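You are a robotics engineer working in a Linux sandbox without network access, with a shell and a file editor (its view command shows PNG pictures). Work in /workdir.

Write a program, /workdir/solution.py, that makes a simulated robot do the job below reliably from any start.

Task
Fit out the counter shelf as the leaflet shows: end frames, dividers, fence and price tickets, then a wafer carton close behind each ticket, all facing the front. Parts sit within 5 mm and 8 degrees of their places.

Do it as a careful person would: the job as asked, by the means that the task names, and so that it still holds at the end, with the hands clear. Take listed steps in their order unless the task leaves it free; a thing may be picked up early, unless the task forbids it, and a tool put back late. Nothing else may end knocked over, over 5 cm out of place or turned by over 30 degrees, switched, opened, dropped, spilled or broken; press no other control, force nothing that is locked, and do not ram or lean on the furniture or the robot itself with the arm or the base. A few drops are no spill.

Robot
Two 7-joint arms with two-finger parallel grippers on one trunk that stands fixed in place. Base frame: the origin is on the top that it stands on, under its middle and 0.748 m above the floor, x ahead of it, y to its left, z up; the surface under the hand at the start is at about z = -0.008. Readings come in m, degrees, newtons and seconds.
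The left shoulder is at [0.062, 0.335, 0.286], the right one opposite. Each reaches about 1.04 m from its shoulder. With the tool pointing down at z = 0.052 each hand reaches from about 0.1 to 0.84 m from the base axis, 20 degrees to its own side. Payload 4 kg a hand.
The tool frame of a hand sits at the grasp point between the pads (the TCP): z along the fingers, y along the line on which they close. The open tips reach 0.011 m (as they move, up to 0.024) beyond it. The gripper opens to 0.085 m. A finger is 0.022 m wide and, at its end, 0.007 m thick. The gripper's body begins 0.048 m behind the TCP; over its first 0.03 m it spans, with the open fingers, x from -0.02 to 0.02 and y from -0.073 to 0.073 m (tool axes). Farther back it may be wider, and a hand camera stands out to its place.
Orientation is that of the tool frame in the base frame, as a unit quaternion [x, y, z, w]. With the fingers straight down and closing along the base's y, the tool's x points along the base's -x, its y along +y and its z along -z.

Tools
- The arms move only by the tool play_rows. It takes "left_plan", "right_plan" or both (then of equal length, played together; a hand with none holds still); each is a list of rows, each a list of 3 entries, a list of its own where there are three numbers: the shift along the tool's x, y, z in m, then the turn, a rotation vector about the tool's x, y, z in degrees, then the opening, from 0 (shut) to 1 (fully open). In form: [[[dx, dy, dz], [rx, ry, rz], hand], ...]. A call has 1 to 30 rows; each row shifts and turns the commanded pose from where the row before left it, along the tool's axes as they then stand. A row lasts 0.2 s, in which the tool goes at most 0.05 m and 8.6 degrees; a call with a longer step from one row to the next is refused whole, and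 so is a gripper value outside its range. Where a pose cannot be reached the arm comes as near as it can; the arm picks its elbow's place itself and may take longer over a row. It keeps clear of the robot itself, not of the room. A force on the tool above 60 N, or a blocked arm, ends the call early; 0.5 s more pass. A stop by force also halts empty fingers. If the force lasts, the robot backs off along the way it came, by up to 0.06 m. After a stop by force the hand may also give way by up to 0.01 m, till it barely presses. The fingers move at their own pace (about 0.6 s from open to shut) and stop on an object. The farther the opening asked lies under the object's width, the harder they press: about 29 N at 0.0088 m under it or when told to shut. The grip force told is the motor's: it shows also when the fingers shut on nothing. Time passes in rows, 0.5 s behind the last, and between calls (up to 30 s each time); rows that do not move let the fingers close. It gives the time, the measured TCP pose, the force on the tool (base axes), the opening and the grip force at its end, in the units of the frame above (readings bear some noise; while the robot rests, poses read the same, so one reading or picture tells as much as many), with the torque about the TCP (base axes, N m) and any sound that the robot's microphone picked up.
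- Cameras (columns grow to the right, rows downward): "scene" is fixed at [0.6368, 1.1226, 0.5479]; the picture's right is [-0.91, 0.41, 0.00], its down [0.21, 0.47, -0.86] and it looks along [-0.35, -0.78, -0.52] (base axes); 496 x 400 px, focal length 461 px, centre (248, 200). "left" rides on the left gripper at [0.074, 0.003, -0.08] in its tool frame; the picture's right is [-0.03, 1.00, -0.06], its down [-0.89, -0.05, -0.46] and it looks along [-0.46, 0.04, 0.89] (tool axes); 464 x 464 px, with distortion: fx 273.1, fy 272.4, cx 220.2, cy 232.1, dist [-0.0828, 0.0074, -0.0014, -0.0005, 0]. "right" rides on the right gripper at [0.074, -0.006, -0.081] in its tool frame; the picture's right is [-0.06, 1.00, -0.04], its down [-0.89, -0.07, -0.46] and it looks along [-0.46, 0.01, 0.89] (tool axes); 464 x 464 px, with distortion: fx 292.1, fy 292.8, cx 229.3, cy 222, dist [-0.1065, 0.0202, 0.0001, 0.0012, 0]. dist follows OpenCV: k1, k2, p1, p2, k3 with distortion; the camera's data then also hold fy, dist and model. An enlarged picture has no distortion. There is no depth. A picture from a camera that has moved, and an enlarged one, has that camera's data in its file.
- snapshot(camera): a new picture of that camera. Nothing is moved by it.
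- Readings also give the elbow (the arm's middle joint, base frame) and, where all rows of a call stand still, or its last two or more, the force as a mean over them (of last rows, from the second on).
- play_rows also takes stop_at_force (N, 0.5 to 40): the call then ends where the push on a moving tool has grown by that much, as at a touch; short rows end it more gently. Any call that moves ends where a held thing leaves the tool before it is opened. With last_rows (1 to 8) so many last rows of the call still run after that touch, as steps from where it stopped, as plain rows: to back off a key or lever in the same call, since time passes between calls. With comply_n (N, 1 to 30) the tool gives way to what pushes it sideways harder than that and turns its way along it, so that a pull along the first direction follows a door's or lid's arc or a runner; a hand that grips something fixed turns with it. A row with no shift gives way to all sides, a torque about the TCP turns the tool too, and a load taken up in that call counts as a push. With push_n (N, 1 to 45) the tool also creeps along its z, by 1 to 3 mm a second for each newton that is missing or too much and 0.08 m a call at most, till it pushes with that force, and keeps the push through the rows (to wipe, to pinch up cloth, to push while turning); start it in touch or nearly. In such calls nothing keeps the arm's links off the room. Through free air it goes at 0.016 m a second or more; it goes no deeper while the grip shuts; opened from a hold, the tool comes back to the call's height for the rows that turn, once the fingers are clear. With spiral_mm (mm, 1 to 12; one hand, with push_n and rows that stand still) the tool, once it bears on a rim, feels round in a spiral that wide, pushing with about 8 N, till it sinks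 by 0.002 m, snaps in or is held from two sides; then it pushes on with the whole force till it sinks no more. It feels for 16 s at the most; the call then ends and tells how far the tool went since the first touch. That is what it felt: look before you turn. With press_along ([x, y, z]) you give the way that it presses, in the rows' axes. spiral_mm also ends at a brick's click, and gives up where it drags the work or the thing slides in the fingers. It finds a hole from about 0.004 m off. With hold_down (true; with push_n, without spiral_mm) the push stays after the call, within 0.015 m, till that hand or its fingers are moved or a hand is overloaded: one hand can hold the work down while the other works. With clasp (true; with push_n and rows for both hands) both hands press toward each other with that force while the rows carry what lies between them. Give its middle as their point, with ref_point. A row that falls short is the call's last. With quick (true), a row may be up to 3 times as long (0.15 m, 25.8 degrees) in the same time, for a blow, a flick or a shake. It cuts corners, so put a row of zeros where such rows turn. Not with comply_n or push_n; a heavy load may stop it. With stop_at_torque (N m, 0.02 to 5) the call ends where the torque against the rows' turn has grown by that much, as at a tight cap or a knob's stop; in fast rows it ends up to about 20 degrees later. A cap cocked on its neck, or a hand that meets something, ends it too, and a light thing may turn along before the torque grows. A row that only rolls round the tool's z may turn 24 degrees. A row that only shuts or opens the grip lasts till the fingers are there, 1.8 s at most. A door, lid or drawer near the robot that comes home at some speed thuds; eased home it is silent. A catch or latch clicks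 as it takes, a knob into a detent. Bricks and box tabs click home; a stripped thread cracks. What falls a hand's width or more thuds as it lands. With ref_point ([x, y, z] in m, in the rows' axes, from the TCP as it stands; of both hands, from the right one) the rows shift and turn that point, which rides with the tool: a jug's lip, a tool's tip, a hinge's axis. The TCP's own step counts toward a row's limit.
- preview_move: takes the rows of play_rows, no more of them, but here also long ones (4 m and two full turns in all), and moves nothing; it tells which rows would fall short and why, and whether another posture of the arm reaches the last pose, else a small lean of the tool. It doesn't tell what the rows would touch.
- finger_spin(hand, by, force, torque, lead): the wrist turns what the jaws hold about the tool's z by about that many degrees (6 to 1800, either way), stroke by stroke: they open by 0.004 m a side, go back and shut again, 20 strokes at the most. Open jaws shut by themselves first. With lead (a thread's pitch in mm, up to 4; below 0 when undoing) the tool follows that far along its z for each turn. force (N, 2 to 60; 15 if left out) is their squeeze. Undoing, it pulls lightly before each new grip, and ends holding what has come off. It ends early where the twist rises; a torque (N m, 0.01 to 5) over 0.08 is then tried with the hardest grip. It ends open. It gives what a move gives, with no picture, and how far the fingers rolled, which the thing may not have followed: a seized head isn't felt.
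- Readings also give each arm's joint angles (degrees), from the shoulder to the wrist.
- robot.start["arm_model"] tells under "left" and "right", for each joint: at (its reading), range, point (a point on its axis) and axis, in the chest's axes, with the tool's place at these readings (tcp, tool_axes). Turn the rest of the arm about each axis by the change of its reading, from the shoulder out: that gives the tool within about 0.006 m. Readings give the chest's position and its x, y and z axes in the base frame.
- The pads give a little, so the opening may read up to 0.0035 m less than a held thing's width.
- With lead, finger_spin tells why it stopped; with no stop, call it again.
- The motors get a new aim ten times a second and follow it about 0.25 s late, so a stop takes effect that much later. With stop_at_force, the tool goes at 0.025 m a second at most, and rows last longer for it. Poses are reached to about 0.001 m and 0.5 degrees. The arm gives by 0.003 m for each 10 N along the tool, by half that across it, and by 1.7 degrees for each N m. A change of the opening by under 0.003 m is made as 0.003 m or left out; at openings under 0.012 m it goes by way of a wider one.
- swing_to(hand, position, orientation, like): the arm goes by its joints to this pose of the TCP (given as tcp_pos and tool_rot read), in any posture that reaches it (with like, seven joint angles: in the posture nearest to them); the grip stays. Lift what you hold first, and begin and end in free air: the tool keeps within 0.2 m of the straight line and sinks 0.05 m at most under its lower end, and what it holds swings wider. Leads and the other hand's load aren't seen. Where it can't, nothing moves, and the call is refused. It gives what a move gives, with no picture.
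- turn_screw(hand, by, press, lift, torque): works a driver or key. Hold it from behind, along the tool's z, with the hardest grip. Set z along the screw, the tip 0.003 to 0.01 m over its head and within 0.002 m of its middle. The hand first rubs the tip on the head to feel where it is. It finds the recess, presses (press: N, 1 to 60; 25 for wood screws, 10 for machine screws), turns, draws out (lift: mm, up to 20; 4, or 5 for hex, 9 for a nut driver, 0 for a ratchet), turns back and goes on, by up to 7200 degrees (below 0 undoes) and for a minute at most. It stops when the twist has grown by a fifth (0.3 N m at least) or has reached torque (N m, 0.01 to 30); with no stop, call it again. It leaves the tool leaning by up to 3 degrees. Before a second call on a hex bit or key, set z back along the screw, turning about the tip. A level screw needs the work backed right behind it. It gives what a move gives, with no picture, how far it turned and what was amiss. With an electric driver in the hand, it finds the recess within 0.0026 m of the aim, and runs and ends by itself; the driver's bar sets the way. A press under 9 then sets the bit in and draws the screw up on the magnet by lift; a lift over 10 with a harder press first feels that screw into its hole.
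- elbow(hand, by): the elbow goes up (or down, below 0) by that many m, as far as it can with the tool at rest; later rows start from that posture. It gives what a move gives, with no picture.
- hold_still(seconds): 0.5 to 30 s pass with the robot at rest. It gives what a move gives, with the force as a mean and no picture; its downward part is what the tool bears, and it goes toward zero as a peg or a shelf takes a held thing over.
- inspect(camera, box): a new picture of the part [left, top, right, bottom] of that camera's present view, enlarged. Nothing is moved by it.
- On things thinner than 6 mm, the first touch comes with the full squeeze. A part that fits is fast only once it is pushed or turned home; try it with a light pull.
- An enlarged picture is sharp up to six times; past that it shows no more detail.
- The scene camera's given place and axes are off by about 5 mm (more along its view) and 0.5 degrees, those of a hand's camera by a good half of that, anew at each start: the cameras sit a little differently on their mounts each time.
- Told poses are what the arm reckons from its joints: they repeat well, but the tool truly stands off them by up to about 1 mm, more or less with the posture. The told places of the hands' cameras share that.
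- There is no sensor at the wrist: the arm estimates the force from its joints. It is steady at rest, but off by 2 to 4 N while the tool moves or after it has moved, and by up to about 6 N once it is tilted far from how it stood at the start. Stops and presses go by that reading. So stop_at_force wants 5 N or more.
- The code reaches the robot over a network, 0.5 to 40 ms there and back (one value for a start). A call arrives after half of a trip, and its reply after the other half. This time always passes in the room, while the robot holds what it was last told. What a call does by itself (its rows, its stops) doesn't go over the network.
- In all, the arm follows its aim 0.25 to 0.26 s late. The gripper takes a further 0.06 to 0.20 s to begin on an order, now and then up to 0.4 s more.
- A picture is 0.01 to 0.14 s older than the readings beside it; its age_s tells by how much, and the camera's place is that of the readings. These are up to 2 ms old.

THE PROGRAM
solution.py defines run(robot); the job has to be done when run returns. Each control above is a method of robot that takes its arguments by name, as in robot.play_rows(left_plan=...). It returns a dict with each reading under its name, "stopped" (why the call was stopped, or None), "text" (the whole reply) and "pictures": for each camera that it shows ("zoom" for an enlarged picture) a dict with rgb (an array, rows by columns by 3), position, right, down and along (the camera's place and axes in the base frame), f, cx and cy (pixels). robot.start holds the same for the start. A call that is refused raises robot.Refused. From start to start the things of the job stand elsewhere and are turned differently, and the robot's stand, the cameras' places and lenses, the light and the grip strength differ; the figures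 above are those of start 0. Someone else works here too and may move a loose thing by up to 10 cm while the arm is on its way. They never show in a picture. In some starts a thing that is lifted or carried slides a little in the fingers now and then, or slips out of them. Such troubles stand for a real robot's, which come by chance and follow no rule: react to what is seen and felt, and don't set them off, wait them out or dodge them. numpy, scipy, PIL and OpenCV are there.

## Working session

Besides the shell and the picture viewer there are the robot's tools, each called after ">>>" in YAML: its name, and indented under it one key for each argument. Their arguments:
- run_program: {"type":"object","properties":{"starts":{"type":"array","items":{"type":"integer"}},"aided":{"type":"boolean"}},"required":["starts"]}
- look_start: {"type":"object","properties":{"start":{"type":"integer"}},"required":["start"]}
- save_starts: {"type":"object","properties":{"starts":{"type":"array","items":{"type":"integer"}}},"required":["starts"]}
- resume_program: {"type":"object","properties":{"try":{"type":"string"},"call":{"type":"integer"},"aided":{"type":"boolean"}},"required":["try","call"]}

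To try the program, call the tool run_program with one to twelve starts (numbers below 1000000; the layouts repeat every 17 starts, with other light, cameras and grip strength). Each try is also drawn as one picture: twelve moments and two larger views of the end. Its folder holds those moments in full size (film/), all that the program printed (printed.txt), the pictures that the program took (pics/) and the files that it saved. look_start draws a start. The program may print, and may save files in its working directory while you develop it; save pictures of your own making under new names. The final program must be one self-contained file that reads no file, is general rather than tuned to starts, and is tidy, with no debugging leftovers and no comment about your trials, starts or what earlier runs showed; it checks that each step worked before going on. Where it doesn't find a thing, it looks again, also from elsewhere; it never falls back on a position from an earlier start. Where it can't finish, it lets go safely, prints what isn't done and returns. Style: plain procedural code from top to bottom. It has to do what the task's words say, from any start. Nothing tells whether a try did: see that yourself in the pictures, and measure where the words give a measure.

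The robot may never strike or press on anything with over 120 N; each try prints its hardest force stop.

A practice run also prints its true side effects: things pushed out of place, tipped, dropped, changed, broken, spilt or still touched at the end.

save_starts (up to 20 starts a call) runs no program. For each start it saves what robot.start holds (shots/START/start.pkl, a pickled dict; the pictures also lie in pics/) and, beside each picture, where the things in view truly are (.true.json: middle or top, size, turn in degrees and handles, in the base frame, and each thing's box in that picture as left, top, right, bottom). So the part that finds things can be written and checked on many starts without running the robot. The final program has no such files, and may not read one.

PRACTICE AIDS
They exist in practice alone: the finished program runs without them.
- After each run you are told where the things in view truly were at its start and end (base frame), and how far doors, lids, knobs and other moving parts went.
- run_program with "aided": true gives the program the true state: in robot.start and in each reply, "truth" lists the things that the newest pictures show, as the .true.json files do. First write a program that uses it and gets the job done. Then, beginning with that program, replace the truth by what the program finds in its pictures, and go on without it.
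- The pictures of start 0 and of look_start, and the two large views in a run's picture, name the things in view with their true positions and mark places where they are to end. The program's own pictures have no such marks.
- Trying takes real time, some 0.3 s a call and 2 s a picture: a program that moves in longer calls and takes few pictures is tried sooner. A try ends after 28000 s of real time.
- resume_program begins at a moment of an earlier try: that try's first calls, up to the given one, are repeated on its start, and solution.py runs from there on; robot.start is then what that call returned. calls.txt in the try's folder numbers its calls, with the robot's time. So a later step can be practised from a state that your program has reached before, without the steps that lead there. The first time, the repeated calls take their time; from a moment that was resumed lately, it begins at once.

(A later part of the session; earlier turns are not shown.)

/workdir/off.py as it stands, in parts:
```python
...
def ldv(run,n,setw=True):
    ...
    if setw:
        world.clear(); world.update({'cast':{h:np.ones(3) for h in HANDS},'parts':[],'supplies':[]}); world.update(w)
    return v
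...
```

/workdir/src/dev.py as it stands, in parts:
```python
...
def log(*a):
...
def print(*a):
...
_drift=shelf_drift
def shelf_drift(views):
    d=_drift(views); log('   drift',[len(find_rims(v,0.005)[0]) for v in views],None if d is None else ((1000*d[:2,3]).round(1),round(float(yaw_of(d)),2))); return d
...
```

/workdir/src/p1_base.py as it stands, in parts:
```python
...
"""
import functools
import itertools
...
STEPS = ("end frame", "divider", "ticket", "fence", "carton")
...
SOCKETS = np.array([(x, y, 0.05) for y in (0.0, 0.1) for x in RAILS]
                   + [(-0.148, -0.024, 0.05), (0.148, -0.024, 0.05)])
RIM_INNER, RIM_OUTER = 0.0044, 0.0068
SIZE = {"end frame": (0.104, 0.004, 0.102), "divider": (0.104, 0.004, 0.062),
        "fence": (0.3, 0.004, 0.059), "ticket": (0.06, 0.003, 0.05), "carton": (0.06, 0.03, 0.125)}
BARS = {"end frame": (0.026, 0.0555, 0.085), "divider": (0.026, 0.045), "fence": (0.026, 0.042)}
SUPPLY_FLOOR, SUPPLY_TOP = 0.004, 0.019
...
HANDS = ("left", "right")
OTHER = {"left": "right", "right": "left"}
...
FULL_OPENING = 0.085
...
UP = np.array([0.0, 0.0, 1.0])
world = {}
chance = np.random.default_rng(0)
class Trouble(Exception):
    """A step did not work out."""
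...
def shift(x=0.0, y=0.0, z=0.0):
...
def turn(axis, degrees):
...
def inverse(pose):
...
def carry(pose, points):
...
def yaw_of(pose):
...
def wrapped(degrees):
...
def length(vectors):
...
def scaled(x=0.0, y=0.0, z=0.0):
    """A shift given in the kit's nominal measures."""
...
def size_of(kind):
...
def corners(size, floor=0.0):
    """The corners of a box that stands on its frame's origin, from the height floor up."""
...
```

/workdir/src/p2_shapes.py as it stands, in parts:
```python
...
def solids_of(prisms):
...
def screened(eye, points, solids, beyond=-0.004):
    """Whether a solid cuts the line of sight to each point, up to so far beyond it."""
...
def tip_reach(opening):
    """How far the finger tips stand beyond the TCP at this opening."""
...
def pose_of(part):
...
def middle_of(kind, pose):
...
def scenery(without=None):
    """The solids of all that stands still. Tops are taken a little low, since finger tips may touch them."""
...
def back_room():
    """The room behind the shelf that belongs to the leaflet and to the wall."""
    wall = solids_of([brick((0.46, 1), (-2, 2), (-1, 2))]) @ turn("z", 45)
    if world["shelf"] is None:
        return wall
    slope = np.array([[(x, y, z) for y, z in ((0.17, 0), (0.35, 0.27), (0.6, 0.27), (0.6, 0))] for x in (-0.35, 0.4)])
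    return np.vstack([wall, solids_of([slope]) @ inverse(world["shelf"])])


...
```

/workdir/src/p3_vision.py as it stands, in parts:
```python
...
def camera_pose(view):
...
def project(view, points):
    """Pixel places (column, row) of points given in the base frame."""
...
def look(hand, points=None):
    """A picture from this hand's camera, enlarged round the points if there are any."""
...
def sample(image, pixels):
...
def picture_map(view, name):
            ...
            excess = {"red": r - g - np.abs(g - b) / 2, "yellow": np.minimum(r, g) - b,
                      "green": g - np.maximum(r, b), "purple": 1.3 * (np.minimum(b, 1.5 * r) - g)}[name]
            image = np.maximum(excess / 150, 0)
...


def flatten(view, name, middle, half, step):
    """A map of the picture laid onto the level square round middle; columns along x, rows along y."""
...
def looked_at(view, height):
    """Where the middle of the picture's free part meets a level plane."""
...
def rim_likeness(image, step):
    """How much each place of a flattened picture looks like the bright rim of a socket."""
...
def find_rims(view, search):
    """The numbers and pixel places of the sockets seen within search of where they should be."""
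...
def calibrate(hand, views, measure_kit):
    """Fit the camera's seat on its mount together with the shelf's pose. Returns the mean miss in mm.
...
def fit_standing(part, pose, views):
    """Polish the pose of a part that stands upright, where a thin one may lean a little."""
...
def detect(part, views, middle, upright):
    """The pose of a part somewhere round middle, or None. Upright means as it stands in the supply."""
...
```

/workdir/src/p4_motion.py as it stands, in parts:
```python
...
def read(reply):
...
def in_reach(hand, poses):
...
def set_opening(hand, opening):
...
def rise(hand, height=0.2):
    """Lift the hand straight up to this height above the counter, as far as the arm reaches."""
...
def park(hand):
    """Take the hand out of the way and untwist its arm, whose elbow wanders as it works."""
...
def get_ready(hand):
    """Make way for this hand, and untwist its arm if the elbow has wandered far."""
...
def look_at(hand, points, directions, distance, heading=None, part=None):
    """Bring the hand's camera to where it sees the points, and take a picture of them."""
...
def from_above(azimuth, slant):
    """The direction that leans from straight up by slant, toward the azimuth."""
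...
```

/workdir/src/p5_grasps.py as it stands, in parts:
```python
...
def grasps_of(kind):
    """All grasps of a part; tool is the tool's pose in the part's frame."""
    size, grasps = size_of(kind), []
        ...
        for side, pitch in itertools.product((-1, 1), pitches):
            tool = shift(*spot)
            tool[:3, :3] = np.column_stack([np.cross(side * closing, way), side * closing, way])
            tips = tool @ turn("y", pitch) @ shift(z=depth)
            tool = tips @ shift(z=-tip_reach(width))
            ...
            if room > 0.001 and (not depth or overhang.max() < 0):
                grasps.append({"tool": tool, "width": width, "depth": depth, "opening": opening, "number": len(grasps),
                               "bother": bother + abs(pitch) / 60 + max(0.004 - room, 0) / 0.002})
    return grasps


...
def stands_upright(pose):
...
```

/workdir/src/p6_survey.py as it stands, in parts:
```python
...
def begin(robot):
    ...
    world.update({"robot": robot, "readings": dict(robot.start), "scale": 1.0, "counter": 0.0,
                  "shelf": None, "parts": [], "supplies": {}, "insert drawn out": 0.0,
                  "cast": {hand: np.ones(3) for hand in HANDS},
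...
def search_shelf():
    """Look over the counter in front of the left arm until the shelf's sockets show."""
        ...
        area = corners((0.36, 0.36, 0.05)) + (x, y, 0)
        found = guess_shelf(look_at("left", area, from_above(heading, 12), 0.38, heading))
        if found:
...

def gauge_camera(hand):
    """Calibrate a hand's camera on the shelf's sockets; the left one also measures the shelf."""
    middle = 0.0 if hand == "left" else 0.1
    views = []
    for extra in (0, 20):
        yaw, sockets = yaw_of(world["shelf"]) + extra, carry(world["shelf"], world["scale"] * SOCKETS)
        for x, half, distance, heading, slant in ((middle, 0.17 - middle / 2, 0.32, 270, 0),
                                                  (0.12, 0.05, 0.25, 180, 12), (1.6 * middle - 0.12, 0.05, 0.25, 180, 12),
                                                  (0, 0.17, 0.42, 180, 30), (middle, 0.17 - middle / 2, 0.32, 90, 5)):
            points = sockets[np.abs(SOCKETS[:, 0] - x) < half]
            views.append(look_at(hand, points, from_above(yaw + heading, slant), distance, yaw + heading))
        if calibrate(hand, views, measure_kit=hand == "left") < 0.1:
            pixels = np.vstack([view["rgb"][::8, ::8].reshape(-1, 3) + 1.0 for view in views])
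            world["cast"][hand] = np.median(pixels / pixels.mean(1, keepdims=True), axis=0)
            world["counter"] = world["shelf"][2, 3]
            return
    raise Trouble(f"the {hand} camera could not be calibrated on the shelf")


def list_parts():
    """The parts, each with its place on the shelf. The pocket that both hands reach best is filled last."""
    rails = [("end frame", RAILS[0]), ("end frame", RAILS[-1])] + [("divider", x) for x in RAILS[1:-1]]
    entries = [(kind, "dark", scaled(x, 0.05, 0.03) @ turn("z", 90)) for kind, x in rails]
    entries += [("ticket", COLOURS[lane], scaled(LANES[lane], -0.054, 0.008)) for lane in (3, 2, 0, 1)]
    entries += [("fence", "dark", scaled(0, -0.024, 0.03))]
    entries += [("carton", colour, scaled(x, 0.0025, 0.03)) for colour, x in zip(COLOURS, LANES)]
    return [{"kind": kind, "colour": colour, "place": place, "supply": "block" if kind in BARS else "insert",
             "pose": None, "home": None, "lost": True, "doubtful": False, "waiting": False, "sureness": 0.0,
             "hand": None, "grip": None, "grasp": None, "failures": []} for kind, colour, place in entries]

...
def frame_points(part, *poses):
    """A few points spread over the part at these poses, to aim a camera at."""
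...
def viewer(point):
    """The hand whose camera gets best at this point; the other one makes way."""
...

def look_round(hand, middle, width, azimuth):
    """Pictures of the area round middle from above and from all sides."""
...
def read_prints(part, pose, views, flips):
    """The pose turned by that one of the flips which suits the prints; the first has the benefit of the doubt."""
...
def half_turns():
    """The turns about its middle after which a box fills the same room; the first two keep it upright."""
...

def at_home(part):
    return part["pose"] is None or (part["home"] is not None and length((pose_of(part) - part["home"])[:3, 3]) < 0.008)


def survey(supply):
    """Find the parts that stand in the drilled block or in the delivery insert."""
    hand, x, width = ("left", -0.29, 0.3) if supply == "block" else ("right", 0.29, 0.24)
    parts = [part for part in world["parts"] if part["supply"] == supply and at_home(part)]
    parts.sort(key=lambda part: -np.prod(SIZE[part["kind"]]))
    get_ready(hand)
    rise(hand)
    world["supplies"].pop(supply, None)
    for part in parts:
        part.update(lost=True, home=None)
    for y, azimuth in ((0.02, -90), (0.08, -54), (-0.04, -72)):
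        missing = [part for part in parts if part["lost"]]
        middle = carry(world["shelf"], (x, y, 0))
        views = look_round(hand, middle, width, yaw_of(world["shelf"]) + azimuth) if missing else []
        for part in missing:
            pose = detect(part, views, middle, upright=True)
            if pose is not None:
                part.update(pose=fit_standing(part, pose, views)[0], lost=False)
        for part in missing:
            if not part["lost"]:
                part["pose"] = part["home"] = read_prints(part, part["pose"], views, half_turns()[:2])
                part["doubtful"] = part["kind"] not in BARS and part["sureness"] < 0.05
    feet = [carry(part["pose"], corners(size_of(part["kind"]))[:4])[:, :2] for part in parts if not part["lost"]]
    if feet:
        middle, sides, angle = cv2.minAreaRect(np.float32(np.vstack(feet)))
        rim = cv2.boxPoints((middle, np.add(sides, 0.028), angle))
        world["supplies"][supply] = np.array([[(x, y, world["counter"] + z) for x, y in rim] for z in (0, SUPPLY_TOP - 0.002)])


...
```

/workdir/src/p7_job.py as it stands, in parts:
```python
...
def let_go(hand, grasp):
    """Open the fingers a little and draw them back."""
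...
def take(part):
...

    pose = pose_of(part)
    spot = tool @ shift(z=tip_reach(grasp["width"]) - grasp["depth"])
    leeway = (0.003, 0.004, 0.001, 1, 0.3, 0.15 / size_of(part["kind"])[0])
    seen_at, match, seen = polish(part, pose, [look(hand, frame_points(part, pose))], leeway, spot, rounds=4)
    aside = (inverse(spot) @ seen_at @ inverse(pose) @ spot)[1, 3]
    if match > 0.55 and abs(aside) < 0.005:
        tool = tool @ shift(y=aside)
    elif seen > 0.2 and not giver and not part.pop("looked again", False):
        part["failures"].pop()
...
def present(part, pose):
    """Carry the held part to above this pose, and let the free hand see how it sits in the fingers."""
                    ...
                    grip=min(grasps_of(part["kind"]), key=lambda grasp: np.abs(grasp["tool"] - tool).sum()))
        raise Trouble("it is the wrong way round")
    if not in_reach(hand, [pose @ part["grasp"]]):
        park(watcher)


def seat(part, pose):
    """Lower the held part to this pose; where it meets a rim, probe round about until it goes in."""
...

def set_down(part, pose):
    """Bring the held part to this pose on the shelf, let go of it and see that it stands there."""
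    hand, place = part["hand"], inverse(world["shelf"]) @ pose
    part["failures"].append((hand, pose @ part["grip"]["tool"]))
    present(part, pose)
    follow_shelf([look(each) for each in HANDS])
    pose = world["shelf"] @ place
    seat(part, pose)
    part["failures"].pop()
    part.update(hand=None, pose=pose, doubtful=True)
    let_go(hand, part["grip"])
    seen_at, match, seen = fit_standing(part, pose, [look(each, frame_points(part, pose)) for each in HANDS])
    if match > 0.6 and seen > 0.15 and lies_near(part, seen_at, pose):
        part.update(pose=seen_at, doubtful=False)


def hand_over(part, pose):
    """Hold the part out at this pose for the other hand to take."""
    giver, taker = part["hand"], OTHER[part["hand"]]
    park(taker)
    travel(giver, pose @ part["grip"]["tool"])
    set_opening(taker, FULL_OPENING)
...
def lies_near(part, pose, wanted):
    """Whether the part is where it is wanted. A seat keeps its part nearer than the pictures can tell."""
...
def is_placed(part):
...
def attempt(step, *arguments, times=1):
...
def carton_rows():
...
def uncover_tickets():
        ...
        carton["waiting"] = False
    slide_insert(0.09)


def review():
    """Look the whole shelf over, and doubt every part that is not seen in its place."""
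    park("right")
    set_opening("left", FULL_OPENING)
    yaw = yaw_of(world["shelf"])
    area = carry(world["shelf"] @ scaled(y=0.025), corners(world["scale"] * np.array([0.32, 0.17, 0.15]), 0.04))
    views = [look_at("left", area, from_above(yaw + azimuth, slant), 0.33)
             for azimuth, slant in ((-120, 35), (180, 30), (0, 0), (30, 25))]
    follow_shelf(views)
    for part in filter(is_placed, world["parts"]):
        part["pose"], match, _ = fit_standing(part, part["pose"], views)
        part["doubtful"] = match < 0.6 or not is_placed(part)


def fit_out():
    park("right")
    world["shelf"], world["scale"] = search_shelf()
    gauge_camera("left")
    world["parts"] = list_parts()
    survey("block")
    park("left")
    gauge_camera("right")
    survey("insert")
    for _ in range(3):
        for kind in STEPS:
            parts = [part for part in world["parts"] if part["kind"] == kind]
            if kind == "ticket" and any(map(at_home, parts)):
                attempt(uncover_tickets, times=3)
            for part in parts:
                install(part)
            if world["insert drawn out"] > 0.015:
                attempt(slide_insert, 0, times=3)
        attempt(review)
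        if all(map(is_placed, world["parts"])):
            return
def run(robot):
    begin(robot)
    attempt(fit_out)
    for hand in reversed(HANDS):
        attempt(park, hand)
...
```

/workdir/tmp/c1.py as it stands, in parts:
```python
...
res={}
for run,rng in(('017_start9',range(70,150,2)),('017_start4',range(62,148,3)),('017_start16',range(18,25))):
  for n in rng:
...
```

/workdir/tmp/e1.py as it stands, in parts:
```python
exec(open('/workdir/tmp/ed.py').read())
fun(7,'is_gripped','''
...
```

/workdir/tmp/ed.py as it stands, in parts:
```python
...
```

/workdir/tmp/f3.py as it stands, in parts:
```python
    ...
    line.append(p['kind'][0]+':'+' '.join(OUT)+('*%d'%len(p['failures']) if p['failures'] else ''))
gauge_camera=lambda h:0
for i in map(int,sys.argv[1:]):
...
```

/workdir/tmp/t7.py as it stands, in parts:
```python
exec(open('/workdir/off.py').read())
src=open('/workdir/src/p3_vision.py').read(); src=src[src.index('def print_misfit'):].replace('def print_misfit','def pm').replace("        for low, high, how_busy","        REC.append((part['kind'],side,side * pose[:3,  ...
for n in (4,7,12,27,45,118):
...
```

```bash
cd /workdir; cat > tmp/e2.py <<'E'
exec(open('/workdir/tmp/ed.py').read())
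rep(3,'"green": g - np.maximum(r, b),','"green": 1.4 * (g - np.maximum(r, b)),')
fun(3,'guess_shelf','''
def guess_shelf(views, least):
    """Pose and scale of the shelf from the pattern of at least so many of its sockets, or None."""
    height, rims = world["counter"] + SOCKETS[0, 2] * world["scale"], np.zeros(0, complex)
    for view in views:
        image, points = flatten(view, "bright", looked_at(view, height), 0.36, 0.001)
        likeness = rim_likeness(image, 0.001)
        peaks = (likeness == maximum_filter(likeness, 11)) & (likeness > 0.35)
        new = (points[peaks] @ (1, 1j, 0))[np.argsort(-likeness[peaks])[:10 + 50 // len(views)]]
        rims = np.r_[rims, new[np.abs(new[:, None] - rims).min(1, initial=1) > 0.005]]
    pattern = SOCKETS @ (1, 1j, 0)
    most, best = least - 1, None
    for a, b in itertools.permutations(rims, 2):
        factor = (b - a) / (pattern[2] - pattern[0])
        if 0.82 < abs(factor) < 1.18:
            for first in (0, 1, 2, 5, 6, 7):
                gaps = np.abs((a + factor * (pattern - pattern[first]))[:, None] - rims)
                hit = gaps.min(1) < 0.005
                if hit.sum() > most and hit[10:].any():
                    most, best = hit.sum(), np.polyfit(pattern[hit], rims[gaps.argmin(1)[hit]], 1)
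    if best is None:
        return None
    factor, origin = best
    return shift(origin.real, origin.imag, world["counter"]) @ turn("z", np.angle(factor, deg=True)), abs(factor)
''')
rep(3,'''def shelf_drift(views):''','''def shelf_is_gone(views):
    """Whether the shelf's sockets fail to show where they should be in plain view."""
    ring = RIM_OUTER * np.array([turn("z", angle)[:3, 0] for angle in range(0, 360, 30)])
    rims = carry(world["shelf"], world["scale"] * (SOCKETS[:, None] + ring)).reshape(-1, 3)
    due = 0
    for view in views:
        covered = screened(camera_pose(view)[:3, 3], rims, np.vstack([scenery(), view["other arm"]]))
        covered |= sample(picture_map(view, "hidden"), project(view, rims)) > 0
        due += (covered.reshape(len(SOCKETS), -1).mean(1) < 0.3).sum()
    return sum(len(find_rims(view, 0.003)[0]) for view in views) < (due - 1) / 3


def shelf_drift(views):''')
rep(2,'''    if world["shelf"] is None:
        return wall''','''    if world["site"] is None:
        return wall''')
rep(2,'solids_of([slope]) @ inverse(world["shelf"])','solids_of([slope]) @ inverse(world["site"])')
rep(2,'"""The room behind the shelf that belongs to the leaflet and to the wall."""','"""The room that belongs to the leaflet and to the wall, behind the site where the shelf was first seen."""')
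rep(6,'"shelf": None, "parts": []','"site": None, "shelf": None, "parts": []')
rep(6,'found = guess_shelf(look_at("left", area, from_above(heading, 12), 0.38, heading))','found = guess_shelf([look_at("left", area, from_above(heading, 12), 0.38, heading)], least=9)')
fun(6,'gauge_camera','''
def gauge_camera(hand):
    """Calibrate a hand's camera on the shelf's sockets; the left one also measures the shelf."""
    middle = 0.0 if hand == "left" else 0.1
    yaw, sockets = yaw_of(world["shelf"]) + chance.uniform(-10, 10), carry(world["shelf"], world["scale"] * SOCKETS)
    views = []
    for x, half, distance, heading, slant in ((middle, 0.17 - middle / 2, 0.32, 270, 0),
                                              (0.12, 0.05, 0.25, 180, 12), (1.6 * middle - 0.12, 0.05, 0.25, 180, 12),
                                              (0, 0.17, 0.42, 180, 30), (middle, 0.17 - middle / 2, 0.32, 90, 5)):
        points = sockets[np.abs(SOCKETS[:, 0] - x) < half]
        views.append(look_at(hand, points, from_above(yaw + heading, slant), distance, yaw + heading))
    if calibrate(hand, views, measure_kit=hand == "left") > 0.1:
        raise Trouble(f"the {hand} camera does not see the shelf where it was")
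    pixels = np.vstack([view["rgb"][::8, ::8].reshape(-1, 3) + 1.0 for view in views])
    world["cast"][hand] = np.median(pixels / pixels.mean(1, keepdims=True), axis=0)
    world["counter"] = world["shelf"][2, 3]


def measure_shelf():
    """Find the shelf, measure the kit on it and calibrate both cameras."""
    park("right")
    world["shelf"], world["scale"] = search_shelf()
    if world["site"] is None:
        world["site"] = world["shelf"]
    gauge_camera("left")
    park("left")
    gauge_camera("right")
    world["parts"] = list_parts()
''')
fun(6,'look_round','''
def look_from(hand, points, directions, distance, part=None):
    """Pictures of the points from as many of these directions as the hand gets to."""
    rise(hand)
    set_opening(hand, FULL_OPENING)
    views = []
    for direction in directions:
        with contextlib.suppress(Trouble):
            views.append(look_at(hand, points, direction, distance, part=part))
    if not views:
        raise Trouble(f"the {hand} camera has no view")
    return views


def look_round(hand, middle, width):
    """Pictures of the area round middle from above and from all sides."""
    azimuth = yaw_of(world["shelf"]) - chance.uniform(50, 90)
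    area = carry(shift(*middle[:2], world["counter"]) @ turn("z", azimuth), corners((width, width, 0.12), 0.03))
    return look_from(hand, area, [UP] + [from_above(azimuth + angle, 22) for angle in range(0, 360, 72)], 0.36)
''')
rep(1,'import functools','import contextlib\nimport functools')
fun(6,'at_home','''
def at_home(part):
    """Whether the part is still in its slot in the supply, for all that is known."""
    if part["pose"] is None:
        return True
    return part["home"] is not None and np.allclose(pose_of(part)[:3], part["home"][:3], rtol=0, atol=(0.2, 0.2, 0.2, 0.01))


def is_on_shelf(part):
    x, y, _ = carry(inverse(world["shelf"]), middle_of(part["kind"], part["pose"])[:3, 3]) / world["scale"]
    return abs(x) < 0.168 and -0.06 < y < 0.124


def follow_shelf(views, free_hand):
    """Check on the pictures where the shelf stands, with all that is on it. Returns how far it has shifted."""
    before, load = world["shelf"], [part for part in world["parts"] if not part["lost"] and is_on_shelf(part)]
    if shelf_is_gone(views):
        views = look_round(free_hand, carry(before, (0, 0.04, 0)), 0.36)
        if shelf_is_gone(views):
            found = guess_shelf(views, least=7)
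            if not found:
                raise Trouble("the shelf was not found")
            world["shelf"] = found[0]
    drift = shelf_drift(views)
    if drift is not None and (world["shelf"] is not before or length(carry(drift, SOCKETS) - SOCKETS).mean() > 0.0018):
        world["shelf"] = world["shelf"] @ drift
    for part in load:
        part["pose"] = world["shelf"] @ inverse(before) @ part["pose"]
    return length(carry(world["shelf"] - before, SOCKETS)).max()
''')
fun(6,'survey','''
def survey(supply):
    """Find the parts that stand in the drilled block or in the delivery insert."""
    hand, x, width = ("left", -0.29, 0.3) if supply == "block" else ("right", 0.29, 0.24)
    parts = [part for part in world["parts"] if part["supply"] == supply and at_home(part)]
    parts.sort(key=lambda part: -np.prod(SIZE[part["kind"]]))
    known = [part["pose"][:3, 3] for part in parts if not part["lost"]]
    middle = np.mean(known, axis=0) if known else carry(world["site"], (x, 0.02, 0))
    get_ready(hand)
    views = look_round(hand, middle, width)
    for part in parts:
        part["lost"] = True
    for aside in (None, (0, 0.07, 0), (-0.08, -0.04, 0), (0.08, -0.04, 0)):
        missing = [part for part in parts if part["lost"]]
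        spot = middle + world["site"][:3, :3] @ (aside or (0, 0, 0))
        if aside and missing:
            views = look_round(hand, spot, width)
        for part in missing:
            pose = detect(part, views, spot, upright=True)
            if pose is not None:
                part.update(pose=fit_standing(part, pose, views)[0], lost=False)
        for part in missing:
            if not part["lost"]:
                part["sureness"] = 0.0
                part["pose"] = read_prints(part, part["pose"], views, half_turns()[:2])
                part["doubtful"] = part["kind"] not in BARS and part["sureness"] < 0.05
    note_supply(supply, [part for part in parts if not part["lost"]])
''')
E
grep -n "supplies\|\"home\"" src/p[0-9]_*.py | cut -c1-170; cat tmp/f3.py
```

```text
src/p2_shapes.py:145:    solids = [solids_of([brick((-2, 2), (-2, 2), (-1, world["counter"] - 0.002))] + robot + [*world["supplies"].values()])]
src/p6_survey.py:8:                  "shelf": None, "parts": [], "supplies": {}, "insert drawn out": 0.0,
src/p6_survey.py:53:             "pose": None, "home": None, "lost": True, "doubtful": False, "waiting": False, "sureness": 0.0,
src/p6_survey.py:101:    return part["pose"] is None or (part["home"] is not None and length((pose_of(part) - part["home"])[:3, 3]) < 0.008)
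src/p6_survey.py:111:    world["supplies"].pop(supply, None)
src/p6_survey.py:124:                part["pose"] = part["home"] = read_prints(part, part["pose"], views, half_turns()[:2])
src/p6_survey.py:130:        world["supplies"][supply] = np.array([[(x, y, world["counter"] + z) for x, y in rim] for z in (0, SUPPLY_TOP - 0.002)])
src/p6_survey.py:155:        slots = [slot for slot in (part["home"], *stations(part)[::2]) if slot is not None]
src/p7_job.py:285:    cartons = [part for part in world["parts"] if part["kind"] == "carton" and part["home"] is not None]
src/p7_job.py:288:    home = cartons[0]["home"]
src/p7_job.py:290:    return along, sorted(cartons, key=lambda part: part["home"][:3, 3] @ along)
src/p7_job.py:296:    a, b = (part["home"][:3, 3] for part in cartons[-2:])
src/p7_job.py:319:    world["supplies"]["insert"] = carry(change, world["supplies"]["insert"])
src/p7_job.py:321:        if part["supply"] == "insert" and part["home"] is not None:
src/p7_job.py:322:            part.update(pose=change @ part["pose"] if at_home(part) else part["pose"], home=change @ part["home"])
__name__='x'; exec(open('/workdir/tmp/fake.py').read())
def install(p):
    OUT.clear(); SEEN.clear()
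    try:
        for k in range(6):
            if not is_placed(p): (pass_on if p['hand'] else take)(p)
    except Trouble as e:
        OUT.append('!!'+str(e)); p.update(hand=None,pose=goal_poses(p)[0])
    line.append(p['kind'][0]+':'+' '.join(OUT)+('*%d'%len(p['failures']) if p['failures'] else ''))
gauge_camera=lambda h:0
for i in map(int,sys.argv[1:]):
    t0=time.time(); SH=setup(i); search_shelf=lambda:(SH,world['scale']); line=[]; fit_out()
    print(i,' | '.join(line).replace('(0,0)','').replace('(0)',''),round(world['readings']['time']),round(time.time()-t0),flush=True)
```

```bash
cd /workdir; python3 - <<'E'
s=open('tmp/e2.py').read(); s=s[:s.index("fun(6,'survey'")]
s+='''
fun(6,'survey',"""
def common_change(pairs):
    \\"\\"\\"The level shift and turn that best takes the first pose of each pair to the second, half turns aside.\\"\\"\\"
    if not pairs:
        return np.eye(4)
    old, new = np.mean(pairs, axis=0)[:, :2, 3]
    angle = np.mean([wrapped(2 * (yaw_of(b) - yaw_of(a))) / 2 for a, b in pairs])
    return shift(*new) @ turn("z", angle) @ shift(*-old)


def survey(supply):
    \\"\\"\\"Find the parts that stand in the drilled block or in the delivery insert.\\"\\"\\"
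    hand, x, width = ("left", -0.29, 0.3) if supply == "block" else ("right", 0.29, 0.24)
    family = [part for part in world["parts"] if part["supply"] == supply]
    parts = sorted(filter(at_home, family), key=lambda part: -np.prod(SIZE[part["kind"]]))
    homes = [(part, part["home"]) for part in family if part["home"] is not None]
    middle = np.mean([home[:3, 3] for _, home in homes], axis=0) if homes else carry(world["site"], (x, 0.02, 0))
    get_ready(hand)
    views = look_round(hand, middle, width)
    for part in family:
        part.update(lost=part["lost"] or at_home(part), home=None)
    for aside in ((0, 0, 0), (0, 0.07, 0), (-0.08, -0.04, 0), (0.08, -0.04, 0)):
        missing = [part for part in parts if part["lost"]]
        spot = middle + world["site"][:3, :3] @ aside
        if missing and any(aside):
            views = look_round(hand, spot, width)
        for part in missing:
            pose = detect(part, views, spot, upright=True)
            if pose is not None:
                part.update(pose=fit_standing(part, pose, views)[0], lost=False, sureness=0.0)
        for part in missing:
            if not part["lost"]:
                part["pose"] = read_prints(part, part["pose"], views, half_turns()[:2])
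                part["doubtful"] = part["kind"] not in BARS and part["sureness"] < 0.05
    for part in parts:
        part["home"] = None if part["lost"] else part["pose"]
    change = common_change([(home, part["home"]) for part, home in homes if part["home"] is not None])
    for part, home in homes:
        if part["home"] is None:
            part["home"] = change @ home
""")
fun(6,'examine',"""
def examine(part):
    \\"\\"\\"Look closely at a part from three sides and bring its pose up to date; if it is not there it is lost.\\"\\"\\"
    pose = part["pose"]
    directions = [from_above(yaw_of(pose) + side, slant) for side, slant in ((-90, 28), (0, 0), (90, 28))]
    views = look_from(viewer(pose[:3, 3]), frame_points(part, pose), directions, 0.26, part)
    leeway = (0.006, 0.006, 0.004, 6, *[0.4 / size_of(part["kind"])[0]] * 2)
    pose, match, _ = polish(part, pose, views, leeway)
    if stands_upright(pose):
        floor = (world["shelf"] @ part["place"])[2, 3] if is_on_shelf(part) else world["counter"] + SUPPLY_FLOOR
        upright, upright_match, _ = fit_standing(part, shift(*pose[:2, 3], floor) @ turn("z", yaw_of(pose)), views)
        if upright_match > max(match - 0.06, 0.6):
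            pose, match = upright, upright_match
    if match > 0.6:
        part.update(pose=read_prints(part, pose, views, half_turns()[:2 if at_home(part) else 4]), doubtful=False)
    elif at_home(part):
        survey(part["supply"])
    else:
        part["lost"] = True
""")
rep(6,'views = look_round(viewer(middle), middle, 0.22, 360 * chance.random())','views = look_round(viewer(middle), middle, 0.22)')
rep(6,'places = carry(world["shelf"], [(0, 0, 0), (-0.3','places = carry(world["site"], [(0, 0, 0), (-0.3')
rep(6,'"parts": [], "supplies": {}, ','"parts": [], ')
rep(2,'def scenery(without=None):',\'\'\'def supply_prisms():
    """The drilled block and the delivery insert, as they lie round the slots of their parts."""
    for supply in ("block", "insert"):
        feet = [carry(part["home"], corners(size_of(part["kind"]))[:4])[:, :2] for part in world["parts"]
                if part["supply"] == supply and part["home"] is not None]
        if feet:
            middle, sides, angle = cv2.minAreaRect(np.float32(np.vstack(feet)))
            rim = cv2.boxPoints((middle, np.add(sides, 0.028), angle))
            yield np.array([[(x, y, world["counter"] + z) for x, y in rim] for z in (0, SUPPLY_TOP - 0.002)])


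def scenery(without=None):\'\'\')
rep(2,' + robot + [*world["supplies"].values()])]',' + robot + [*supply_prisms()])]')
rep(7,\'\'\'    world["supplies"]["insert"] = carry(change, world["supplies"]["insert"])
\'\'\','')
fun(7,'follow_shelf','')
'''
open('tmp/e2.py','w').write(s)
E
python3 tmp/e2.py; cat tmp/fake.py; python3 - <<'E'
import pickle,glob
for f in ('runs/017_start16/v039.pk','runs/017_start4/v020.pk'):
    v,w=pickle.load(open('/workdir/'+f,'rb'))
    for t in v['truth']:
        if 'block' in t['name'] or 'insert' in t['name']: print(t['name'],t['size'],w['scale'])
E
grep -h -A12 '"name": "drilled block"\|"name": "delivery insert"' shots/*/pics/*.true.json 2>/dev/null | head -5
```

```text
exec(open('/workdir/off.py').read())
sys.path.insert(0,'/workdir/tmp'); from lay import things,layout
class Fake:
    class Refused(Exception): pass
    def __init__(s,i):
        s.start=pickle.load(open(f'/workdir/shots/{i}/start.pkl','rb')); s.r={k:v for k,v in s.start.items() if k!='pictures'}; s.r['text']=''; s.r['stopped']=None
        s.T={};s.M={}
        for h in HANDS:
            T=shift(*s.r[h+'_tcp_pos']);T[:3,:3]=Rotation.from_quat(s.r[h+'_tool_rot']).as_matrix(); s.T[h]=T; p=s.start['pictures'][h]
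            C=np.eye(4); C[:3]=np.column_stack([p[k] for k in('right','down','along','position')]); s.M[h]=inverse(T)@C
    def play_rows(s,**k):
        for h in HANDS:
            for d,r,o in k.get(h+'_plan',[]):
                assert length(d)<=0.05 and length(r)<=8.6,(d,r)
                s.T[h]=s.T[h]@nudge([*d,*np.radians(r)]); s.r[h+'_grip_width']=max(o*0.085,0.003); s.r['time']+=0.2
                s.r[h+'_tcp_pos']=s.T[h][:3,3].tolist(); s.r[h+'_tool_rot']=Rotation.from_matrix(s.T[h][:3,:3]).as_quat(); a=posture(h,s.T[h])
                if a: s.r[h+'_elbow']=a[0]; s.r[h+'_joint angles']=[0]*6+[a[1]*(1 if h=='right' else -1)]
        s.r['time']+=0.5; return dict(s.r)
    def swing_to(s,hand,position,orientation,like):
        if length(s.T[hand][:3,3]-position)>0.02: OUT.append('SWING')
        s.T[hand]=hand_pose(*PARKING[hand]); s.play_rows(**{hand+'_plan':[[[0,0,0],[0,0,0],s.r[hand+'_grip_width']/0.085]]}); s.r[hand+'_joint angles']=like; return dict(s.r)
    def hold_still(s,seconds): s.r['time']+=seconds; return dict(s.r)
    def preview_move(s,**k):
        assert len(list(k.values())[0])<=30
        return {'text':''}
    def snapshot(s,camera):
        C=s.T[camera]@s.M[camera]; return {'pictures':{camera:dict(s.start['pictures'][camera],**dict(zip(('right','down','along','position'),C[:3].T)))}}
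    def inspect(s,camera,box): return {'pictures':{'zoom':s.snapshot(camera)['pictures'][camera]}}
NM={'red':'raspberry','yellow':'honey','green':'pandan','purple':'taro'}
def setup(i):
    global TRUE
    for f in (part_body,grasps_of): f.cache_clear()
    s,z,O,a,c,b,T=layout(i); begin(Fake(i)); world.update(scale=s,counter=z); TRUE={}
    SH=shift(*O,z)@turn('z',np.degrees(a))
    slots=[shift(*c,z+0.004)@turn('z',np.degrees(b))@scaled(x,y) for x in(-.045,.045) for y in(-.0975,-.1425)]
    for t in T:
        for k in SIZE:
            if k in t['name']:
                col=next((c for c in COLOURS if c in t['name'] or NM[c] in t['name']),'dark'); P=shift(*t['centre'][:2],z+0.004)@turn('z',t['yaw'])
                TRUE.setdefault((k,col),[]).append(P); slots=[S for S in slots if length((S-P)[:3,3])>0.02]
    for col in COLOURS:
        if ('ticket',col) not in TRUE: TRUE['ticket',col]=[slots.pop()@turn('z',180*chance.integers(2))]
    return SH
def detect(part,views,middle,upright): return TRUE[part['kind'],part['colour']].pop()
SEEN=[]
def polish(part,pose,views,leeway,pivot=None,rounds=5):
    sn=np.mean([edge_profiles(part,pose,v,scenery(part),np.array([0,0.0002]))[3] for v in views]); SEEN.append(int(sn*10)); return pose,1.0,1.0
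def print_misfit(part,pose,views): return float(not np.allclose(pose,pose_of(part)))
def is_gripped(h,g): return True
def follow_shelf(v): pass
def close_on(h,g): set_opening(h,g['width'])
_sd=set_down
def set_down(part,pose):
    h=part['hand']; a=hand_numbers(tool_pose(h))[3:]; _sd(part,pose); P=inverse(world['shelf'])@pose
    OUT.append('%s%s(%d)>%d'%('W'*part['waiting'],h[0].upper(),round(a[1]),round(P[0,3]*1000/world['scale'])))
_ho=hand_over
def hand_over(part,pose): OUT.append(part['hand'][0].upper()+'-HO'); _ho(part,pose)
OUT=[]
if __name__=='__main__':
  for i in map(int,sys.argv[1:]):
    t0=time.time(); SH=setup(i); park('right'); world['shelf']=SH; world['parts']=list_parts(); survey('block'); survey('insert')
    for p in world['parts']:
        OUT.clear(); SEEN.clear(); install(p); print(i,name_of(p),is_placed(p),*OUT,SEEN,flush=True)
    SEEN.clear(); review(); print(i,'review',SEEN,world['readings']['time'],time.time()-t0)
if DBG:
    src=open('/workdir/src/p4_motion.py').read(); src=src[src.index('def way_is_clear'):src.index('def possible_ways')]
    for k in range(3): src=src.replace('return False','return WHY.append((%d,hand_numbers(pose).round(3).tolist()))'%k,1)
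    exec(src); WHY=[]
    _wt=way_to
    def way_to(hand,goal,onward=()):
        WHY.clear(); w=_wt(hand,goal,onward)
        if w is None: print('NOWAY',hand,hand_numbers(tool_pose(hand)).round(3),hand_numbers(goal).round(3),bool(held_by(hand))); print('   ',*WHY[4::max(len(WHY)//6,1)],sep='\n    ')
        return w
drilled block [0.194, 0.326, 0.018] 1.0194298261673698
delivery insert [0.178, 0.217, 0.02] 0.9883958599422061
{"time_s": 0.0, "things": [{"name": "counter shelf", "centre": [0.319, 0.304, 0.066], "size": [0.324, 0.177, 0.149], "yaw": -134.0, "tilt": 0, "foot_top_z": [-0.008, 0.141], "box": [-43, -31, 213, 225]}, {"name": "wire fence", "centre": [0.542, 0.602, 0.024], "size": [0.289, 0.004, 0.057], "yaw": -40.0, "tilt": 2, "foot_top_z": [-0.004, 0.053], "box": [237, 145, 369, 283]}, {"name": "tall end frame", "centre": [0.57, 0.453, 0.045], "size": [0.1, 0.004, 0.098], "yaw": -130.0, "tilt": 3, "foot_top_z": [-0.004, 0.094], "box": [176, 215, 231, 278]}, {"name": "tall end frame", "centre": [0.526, 0.49, 0.045], "size": [0.1, 0.004, 0.098], "yaw": -130.0, "tilt": 3, "foot_top_z": [-0.004, 0.094], "box": [200, 190, 256, 251]}, {"name": "low wire divider", "centre": [0.48, 0.53, 0.026], "size": [0.1, 0.004, 0.06], "yaw": -130.0, "tilt": 2, "foot_top_z": [-0.004, 0.056], "box": [225, 160, 280, 208]}, {"name": "low wire divider", "centre": [0.435, 0.568, 0.026], "size": [0.1, 0.004, 0.06], "yaw": -130.0, "tilt": 2, "foot_top_z": [-0.004, 0.056], "box": [250, 129, 308, 178]}, {"name": "low wire divider", "centre": [0.391, 0.605, 0.026], "size": [0.1, 0.004, 0.06], "yaw": -130.0, "tilt": 2, "foot_top_z": [-0.004, 0.056], "box": [276, 96, 337, 147]}, {"name": "raspberry wafer carton", "centre": [0.073, 0.087, 0.056], "size": [0.058, 0.029, 0.121], "yaw": 48.0, "tilt":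 0, "foot_top_z": [-0.004, 0.117]}, {"name": "yellow price ticket", "centre": [0.085, 0.194, 0.02], "size": [0.058, 0.003, 0.048], "yaw": 48.0, "tilt": 0, "foot_top_z": [-0.004, 0.044]}, {"name": "honey wafer carton", "centre": [0.119, 0.045, 0.056], "size": [0.058, 0.029, 0.121], "yaw": 48.0, "tilt": 0, "foot_top_z": [-0.004, 0.117]}, {"name": "green price ticket", "centre": [0.027, 0.129, 0.02], "size": [0.058, 0.003, 0.048], "yaw": 48.0, "tilt": 0, "foot_top_z": [-0.004, 0.044]}, {"name": "pandan wafer carton", "centre": [0.178, 0.109, 0.056], "size": [0.058, 0.029, 0.121], "yaw": -132.0, "tilt": 0, "foot_top_z": [-0.004, 0.117]}, {"name": "purple price ticket", "centre": [0.053, 0.223, 0.02], "size": [0.058, 0.003, 0.048], "yaw": 48.0, "tilt": 0, "foot_top_z": [-0.004, 0.044]}, {"name": "taro wafer carton", "centre": [0.131, 0.151, 0.056], "size": [0.058, 0.029, 0.121], "yaw": -133.0, "tilt": 0, "foot_top_z": [-0.004, 0.117]}, {"name": "counter shelf leaflet", "centre": [0.561, 0.068, 0.125], "size": [0.42, 0.193, 0.265], "yaw": -147.0, "tilt": 0, "foot_top_z": [-0.008, 0.257], "box": [-41, 139, 112, 384]}, {"name": "drilled block", "centre": [0.496, 0.548, 0.001], "size": [0.183, 0.309, 0.017], "yaw": -130.0, "tilt": 0, "foot_top_z": [-0.008, 0.009], "box": [160, 65, 369, 279]}]}
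--
{"time_s": 0.0, "things": [{"name": "counter shelf", "centre": [0.319, 0.304, 0.066], "size": [0.324, 0.177, 0.149], "yaw": -134.0, "tilt": 0, "foot_top_z": [-0.008, 0.141], "box": [292, -33, 486, 236]}, {"name": "wire fence", "centre": [0.542, 0.602, 0.024], "size": [0.289, 0.004, 0.057], "yaw": -40.0, "tilt": 2, "foot_top_z": [-0.004, 0.053]}, {"name": "tall end frame", "centre": [0.57, 0.453, 0.045], "size": [0.1, 0.004, 0.098], "yaw": -130.0, "tilt": 3, "foot_top_z": [-0.004, 0.094], "box": [463, 228, 486, 253]}, {"name": "tall end frame", "centre": [0.526, 0.49, 0.045], "size": [0.1, 0.004, 0.098], "yaw": -130.0, "tilt": 3, "foot_top_z": [-0.004, 0.094]}, {"name": "low wire divider", "centre": [0.48, 0.53, 0.026], "size": [0.1, 0.004, 0.06], "yaw": -130.0, "tilt": 2, "foot_top_z": [-0.004, 0.056]}, {"name": "low wire divider", "centre": [0.435, 0.568, 0.026], "size": [0.1, 0.004, 0.06], "yaw": -130.0, "tilt": 2, "foot_top_z": [-0.004, 0.056]}, {"name": "low wire divider", "centre": [0.391, 0.605, 0.026], "size": [0.1, 0.004, 0.06], "yaw": -130.0, "tilt": 2, "foot_top_z": [-0.004, 0.056]}, {"name": "raspberry wafer carton", "centre": [0.073, 0.087, 0.056], "size": [0.058, 0.029, 0.121], "yaw": 48.0, "tilt": 0, "foot_top_z": [-0.004, 0.117]}, {"name": "yellow price ticket", "centre": [0.085, 0.194, 0.02], "size": [0.058, 0.003, 0.048], "yaw": 48.0, "tilt": 0, "foot_top_z": [-0.004, 0.044]}, {"name": "honey wafer carton", "centre": [0.119, 0.045, 0.056], "size": [0.058, 0.029, 0.121], "yaw": 48.0, "tilt": 0, "foot_top_z": [-0.004, 0.117]}, {"name": "green price ticket", "centre": [0.027, 0.129, 0.02], "size": [0.058, 0.003, 0.048], "yaw": 48.0, "tilt": 0, "foot_top_z": [-0.004, 0.044]}, {"name": "pandan wafer carton", "centre": [0.178, 0.109, 0.056], "size": [0.058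, 0.029, 0.121], "yaw": -132.0, "tilt": 0, "foot_top_z": [-0.004, 0.117], "box": [281, -34, 301, -21]}, {"name": "purple price ticket", "centre": [0.053, 0.223, 0.02], "size": [0.058, 0.003, 0.048], "yaw": 48.0, "tilt": 0, "foot_top_z": [-0.004, 0.044]}, {"name": "taro wafer carton", "centre": [0.131, 0.151, 0.056], "size": [0.058, 0.029, 0.121], "yaw": -133.0, "tilt": 0, "foot_top_z": [-0.004, 0.117]}, {"name": "counter shelf leaflet", "centre": [0.561, 0.068, 0.125], "size": [0.42, 0.193, 0.265], "yaw": -147.0, "tilt": 0, "foot_top_z": [-0.008, 0.257], "box": [19, 104, 356, 435]}, {"name": "drilled block", "centre": [0.496, 0.548, 0.001], "size": [0.183, 0.309, 0.017], "yaw": -130.0, "tilt": 0, "foot_top_z": [-0.008, 0.009], "box": [433, 186, 486, 287]}]}
--
{"time_s": 0.0, "things": [{"name": "counter shelf", "centre": [0.319, 0.304, 0.066], "size": [0.324, 0.177, 0.149], "yaw": -134.0, "tilt": 0, "foot_top_z": [-0.008, 0.141], "box": [153, 118, 285, 254]}, {"name": "wire fence", "centre": [0.542, 0.602, 0.024], "size": [0.289, 0.004, 0.057], "yaw": -40.0, "tilt": 2, "foot_top_z": [-0.004, 0.053], "box": [83, 283, 258, 342]}, {"name": "tall end frame", "centre": [0.57, 0.453, 0.045], "size": [0.1, 0.004, 0.098], "yaw": -130.0, "tilt": 3, "foot_top_z": [-0.004, 0.094], "box": [107, 217, 144, 289]}, {"name": "tall end frame", "centre": [0.526, 0.49, 0.045], "size": [0.1, 0.004, 0.098], "yaw": -130.0, "tilt": 3, "foot_top_z": [-0.004, 0.094], "box": [139, 222, 173, 295]}, {"name": "low wire divider", "centre": [0.48, 0.53, 0.026], "size": [0.1, 0.004, 0.06], "yaw": -130.0, "tilt": 2, "foot_top_z": [-0.004, 0.056], "box": [178, 246, 203, 302]}, {"name": "low wire divider", "centre": [0.435, 0.568, 0.026], "size": [0.1, 0.004, 0.06], "yaw": -130.0, "tilt": 2, "foot_top_z":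 [-0.004, 0.056], "box": [212, 251, 233, 309]}, {"name": "low wire divider", "centre": [0.391, 0.605, 0.026], "size": [0.1, 0.004, 0.06], "yaw": -130.0, "tilt": 2, "foot_top_z": [-0.004, 0.056], "box": [247, 257, 265, 316]}, {"name": "raspberry wafer carton", "centre": [0.073, 0.087, 0.056], "size": [0.058, 0.029, 0.121], "yaw": 48.0, "tilt": 0, "foot_top_z": [-0.004, 0.117], "box": [274, 104, 289, 149]}, {"name": "yellow price ticket", "centre": [0.085, 0.194, 0.02], "size": [0.058, 0.003, 0.048], "yaw": 48.0, "tilt": 0, "foot_top_z": [-0.004, 0.044], "box": [292, 144, 299, 165]}, {"name": "honey wafer carton", "centre": [0.119, 0.045, 0.056], "size": [0.058, 0.029, 0.121], "yaw": 48.0, "tilt": 0, "foot_top_z": [-0.004, 0.117], "box": [251, 102, 267, 146]}, {"name": "green price ticket", "centre": [0.027, 0.129, 0.02], "size": [0.058, 0.003, 0.048], "yaw": 48.0, "tilt": 0, "foot_top_z": [-0.004, 0.044], "box": [300, 132, 306, 151]}, {"name": "pandan wafer carton", "centre": [0.178, 0.109, 0.056], "size": [0.058, 0.029, 0.121], "yaw": -132.0, "tilt": 0, "foot_top_z": [-0.004, 0.117], "box": [240, 112, 258, 159]}, {"name": "purple price ticket", "centre": [0.053, 0.223, 0.02], "size": [0.058, 0.003, 0.048], "yaw": 48.0, "tilt": 0, "foot_top_z": [-0.004, 0.044], "box": [309, 146, 315, 167]}, {"name": "taro wafer carton", "centre": [0.131, 0.151, 0.056], "size": [0.058, 0.029, 0.121], "yaw": -133.0, "tilt": 0, "foot_top_z": [-0.004, 0.117], "box": [264, 115, 282, 162]}, {"name": "counter shelf leaflet", "centre": [0.561, 0.068, 0.125], "size": [0.42, 0.193, 0.265], "yaw": -147.0, "tilt": 0, "foot_top_z": [-0.008, 0.257], "box": [0, 53, 186, 236]}, {"name": "drilled block", "centre": [0.496, 0.548, 0.001], "size": [0.183, 0.309, 0.017], "yaw": -130.0, "tilt": 0, "foot_top_z":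 [-0.008, 0.009], "box": [75, 245, 287, 360]}]}
```

```bash
cd /workdir; cat > tmp/e3.py <<'E'
exec(open('/workdir/tmp/ed.py').read())
rep(5,'''            tool = shift(*spot)
            tool[:3, :3] = np.column_stack([np.cross(side * closing, way), side * closing, way])
            tips = tool @ turn("y", pitch) @ shift(z=depth)''','''            handle = shift(*spot)
            handle[:3, :3] = np.column_stack([np.cross(side * closing, way), side * closing, way])
            tips = handle @ turn("y", pitch) @ shift(z=depth)''')
rep(5,'''grasps.append({"tool": tool, "width": width, "depth": depth, "opening": opening, "number": len(grasps),
                               "bother"''','''grasps.append({"tool": tool, "handle": handle, "width": width, "depth": depth, "opening": opening,
                               "number": len(grasps), "bother"''')
rep(5,'''tool is the tool's pose in the part's frame.''','''the poses of the tool and of the handle are given in the part's frame.''')
rep(7,'''    pose = pose_of(part)
    spot = tool @ shift(z=tip_reach(grasp["width"]) - grasp["depth"])
    leeway = (0.003, 0.004, 0.001, 1, 0.3, 0.15 / size_of(part["kind"])[0])
    seen_at, match, seen = polish(part, pose, [look(hand, frame_points(part, pose))], leeway, spot, rounds=4)
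    aside = (inverse(spot) @ seen_at @ inverse(pose) @ spot)[1, 3]
    if match > 0.55 and abs(aside) < 0.005:
        tool = tool @ shift(y=aside)
''','''    pose, handle = pose_of(part), pose_of(part) @ grasp["handle"]
    leeway = (0.003, 0.004, 0.0007, 0.7, 0.3, 0.15 / size_of(part["kind"])[0])
    seen_at, match, seen = polish(part, pose, [look(hand, frame_points(part, pose))], leeway, handle, rounds=4)
    if match > 0.55 and length((inverse(handle) @ seen_at @ grasp["handle"])[:2, 3] / (0.008, 0.005)) < 1:
        tool = seen_at @ grasp["tool"]
''')
fun(7,'set_down','''
def set_down(part, pose):
    """Bring the held part to this pose on the shelf, let go of it and see that it stands there."""
    hand, place = part["hand"], inverse(world["shelf"]) @ pose
    part["failures"].append((hand, pose @ part["grip"]["tool"]))
    present(part, pose)
    if follow_shelf([look(each) for each in HANDS], OTHER[hand]) > 0.006:
        raise Trouble("the shelf has been moved")
    pose = world["shelf"] @ place
    if not in_reach(hand, [pose @ part["grasp"]]):
        park(OTHER[hand])
    seat(part, pose)
    if follow_shelf([look(each) for each in HANDS], OTHER[hand]) > 0.006:
        raise Trouble("the shelf has been moved")
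    part["failures"].pop()
    part.update(hand=None, pose=pose, doubtful=True)
    let_go(hand, part["grip"])
    seen_at, match, seen = fit_standing(part, pose, [look(each, frame_points(part, pose)) for each in HANDS])
    if match > 0.6 and seen > 0.15 and lies_near(part, seen_at, pose):
        part.update(pose=seen_at, doubtful=False)
''')
rep(7,'''        raise Trouble("it is the wrong way round")
    if not in_reach(hand, [pose @ part["grasp"]]):
        park(watcher)
''','''        raise Trouble("it is the wrong way round")
''')
rep(7,'''    slide_insert(0.09)
''','''    if any(map(at_home, carton_rows()[1][:-2])):
        raise Trouble("the cartons are still in the way")
    slide_insert(0.09)
    survey("insert")
''')
fun(7,'review','''
def review():
    """Look the whole shelf over, and doubt every part that is not seen in its place."""
    park("right")
    area = carry(world["shelf"] @ scaled(y=0.025), corners(world["scale"] * np.array([0.32, 0.17, 0.15]), 0.04))
    sides = ((-120, 35), (180, 30), (0, 0), (30, 25))
    views = look_from("left", area, [from_above(yaw_of(world["shelf"]) + azimuth, slant) for azimuth, slant in sides], 0.33)
    follow_shelf(views, "left")
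    for part in filter(is_placed, world["parts"]):
        part["pose"], match, seen = fit_standing(part, part["pose"], views)
        part["doubtful"] = (match < 0.6 and seen > 0.1) or not is_placed(part)
''')
fun(7,'fit_out','''
def fit_out():
    attempt(measure_shelf, times=4)
    if not world["parts"]:
        return
    for supply in ("insert", "block"):
        attempt(survey, supply, times=2)
    for _ in range(3):
        for kind in STEPS:
            parts = [part for part in world["parts"] if part["kind"] == kind]
            if kind == "ticket" and any(map(at_home, parts)):
                attempt(uncover_tickets, times=3)
            for part in parts:
                install(part)
            if world["insert drawn out"] > 0.015:
                attempt(slide_insert, 0, times=3)
        attempt(review)
        if all(map(is_placed, world["parts"])):
            return
''')
rep(7,'    attempt(fit_out)\n','    fit_out()\n')
E
python3 tmp/e3.py
sed -i 's/^def follow_shelf(v): pass/def follow_shelf(v,h): return 0/' tmp/fake.py
python3 - <<'E'
s=open('/workdir/tmp/fake.py').read()
s=s.replace("def detect(part,views,middle,upright): return TRUE[part['kind'],part['colour']].pop()","def detect(part,views,middle,upright): return TRUE[part['kind'],part['colour']].pop() if part['pose'] is None else part['pose']")
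open('/workdir/tmp/fake.py','w').write(s)
s=open('/workdir/off.py').read(); s=s.replace("world.update(w)","world.update(w); world.setdefault('site',world.get('shelf'))"); open('/workdir/off.py','w').write(s)
E
cat > tmp/g1.py <<'E'
exec(open('/workdir/off.py').read())
src=open('/workdir/src/p3_vision.py').read(); src=src[src.index('def shelf_is_gone'):src.index('def shelf_drift')].replace('return sum(len(find_rims(view, 0.003)[0]) for view in views) < (due - 1) / 3','return "%d/%d"%(sum(len(find_rims(view, 0.003)[0]) for view in views),due)'); exec(src)
import re
for run in('017_start4','017_start9'):
    o=[]
    for l in open(f'/workdir/runs/{run}/log.txt'):
        if 'drift' in l:
            n=int(re.search(r'v(\d+)',l)[1]); k=l.split('drift')[1].split(']')[0].count(',')+1
            V=[ldv(run,i) for i in range(n-k+1,n+1)]; a=shelf_is_gone(V); S=world['shelf']; world['shelf']=S@shift(0.04,0.03); b=shelf_is_gone(V); world['shelf']=S
            o.append(a+':'+b)
            if k==4:
                g=guess_shelf(V,7); o.append(str(g and ((inverse(S)@g[0])[:2,3].round(4),round(g[1]/world['scale'],3))))
    print(*o)
E
python3 tmp/g1.py & python3 tmp/f3.py 0 ; wait
```

```text
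12/13:0/12 6/9:0/16 11/11:0/13 8/9:0/14 3/6:0/17 7/13:0/16 5/11:0/16 3/6:0/5 5/9:0/5 3/5:0/7 3/5:0/4 2/3:0/7 3/5:0/4 2/9:0/11 1/8:0/8 1/5:0/11 3/5:0/13 10/13:0/34 (array([0.0013, 0.0004]), np.float64(1.002))
7/10:0/14 9/13:0/17 9/11:0/16 6/14:0/16 5/12:0/15 9/11:0/19 5/11:0/17 2/5:0/4 2/4:0/4 3/6:0/4 3/6:0/5 4/6:0/4 4/4:0/7 1/8:0/11 2/5:0/8 1/5:0/9 1/6:0/9 12/14:0/32 (array([ 0.0007, -0.0004]), np.float64(1.006)) 11/13:0/31 (array([ 0.0005, -0.0005]), np.float64(1.005)) 12/12:0/31 (array([ 0.0004, -0.    ]), np.float64(1.001))
0 e:L>-156 | e:L>156 | d:L>-78 | d:L>0 | d:L>78 | c:WR>117 | c:WR>39 | t:R>117 | t:R(10)>39 | t:L(-10)>-117 | t:L(20)>-39 | f:L>0 | c:L>-117 | c:L>-39 | c:L>39 | c:R>117 676 108
```

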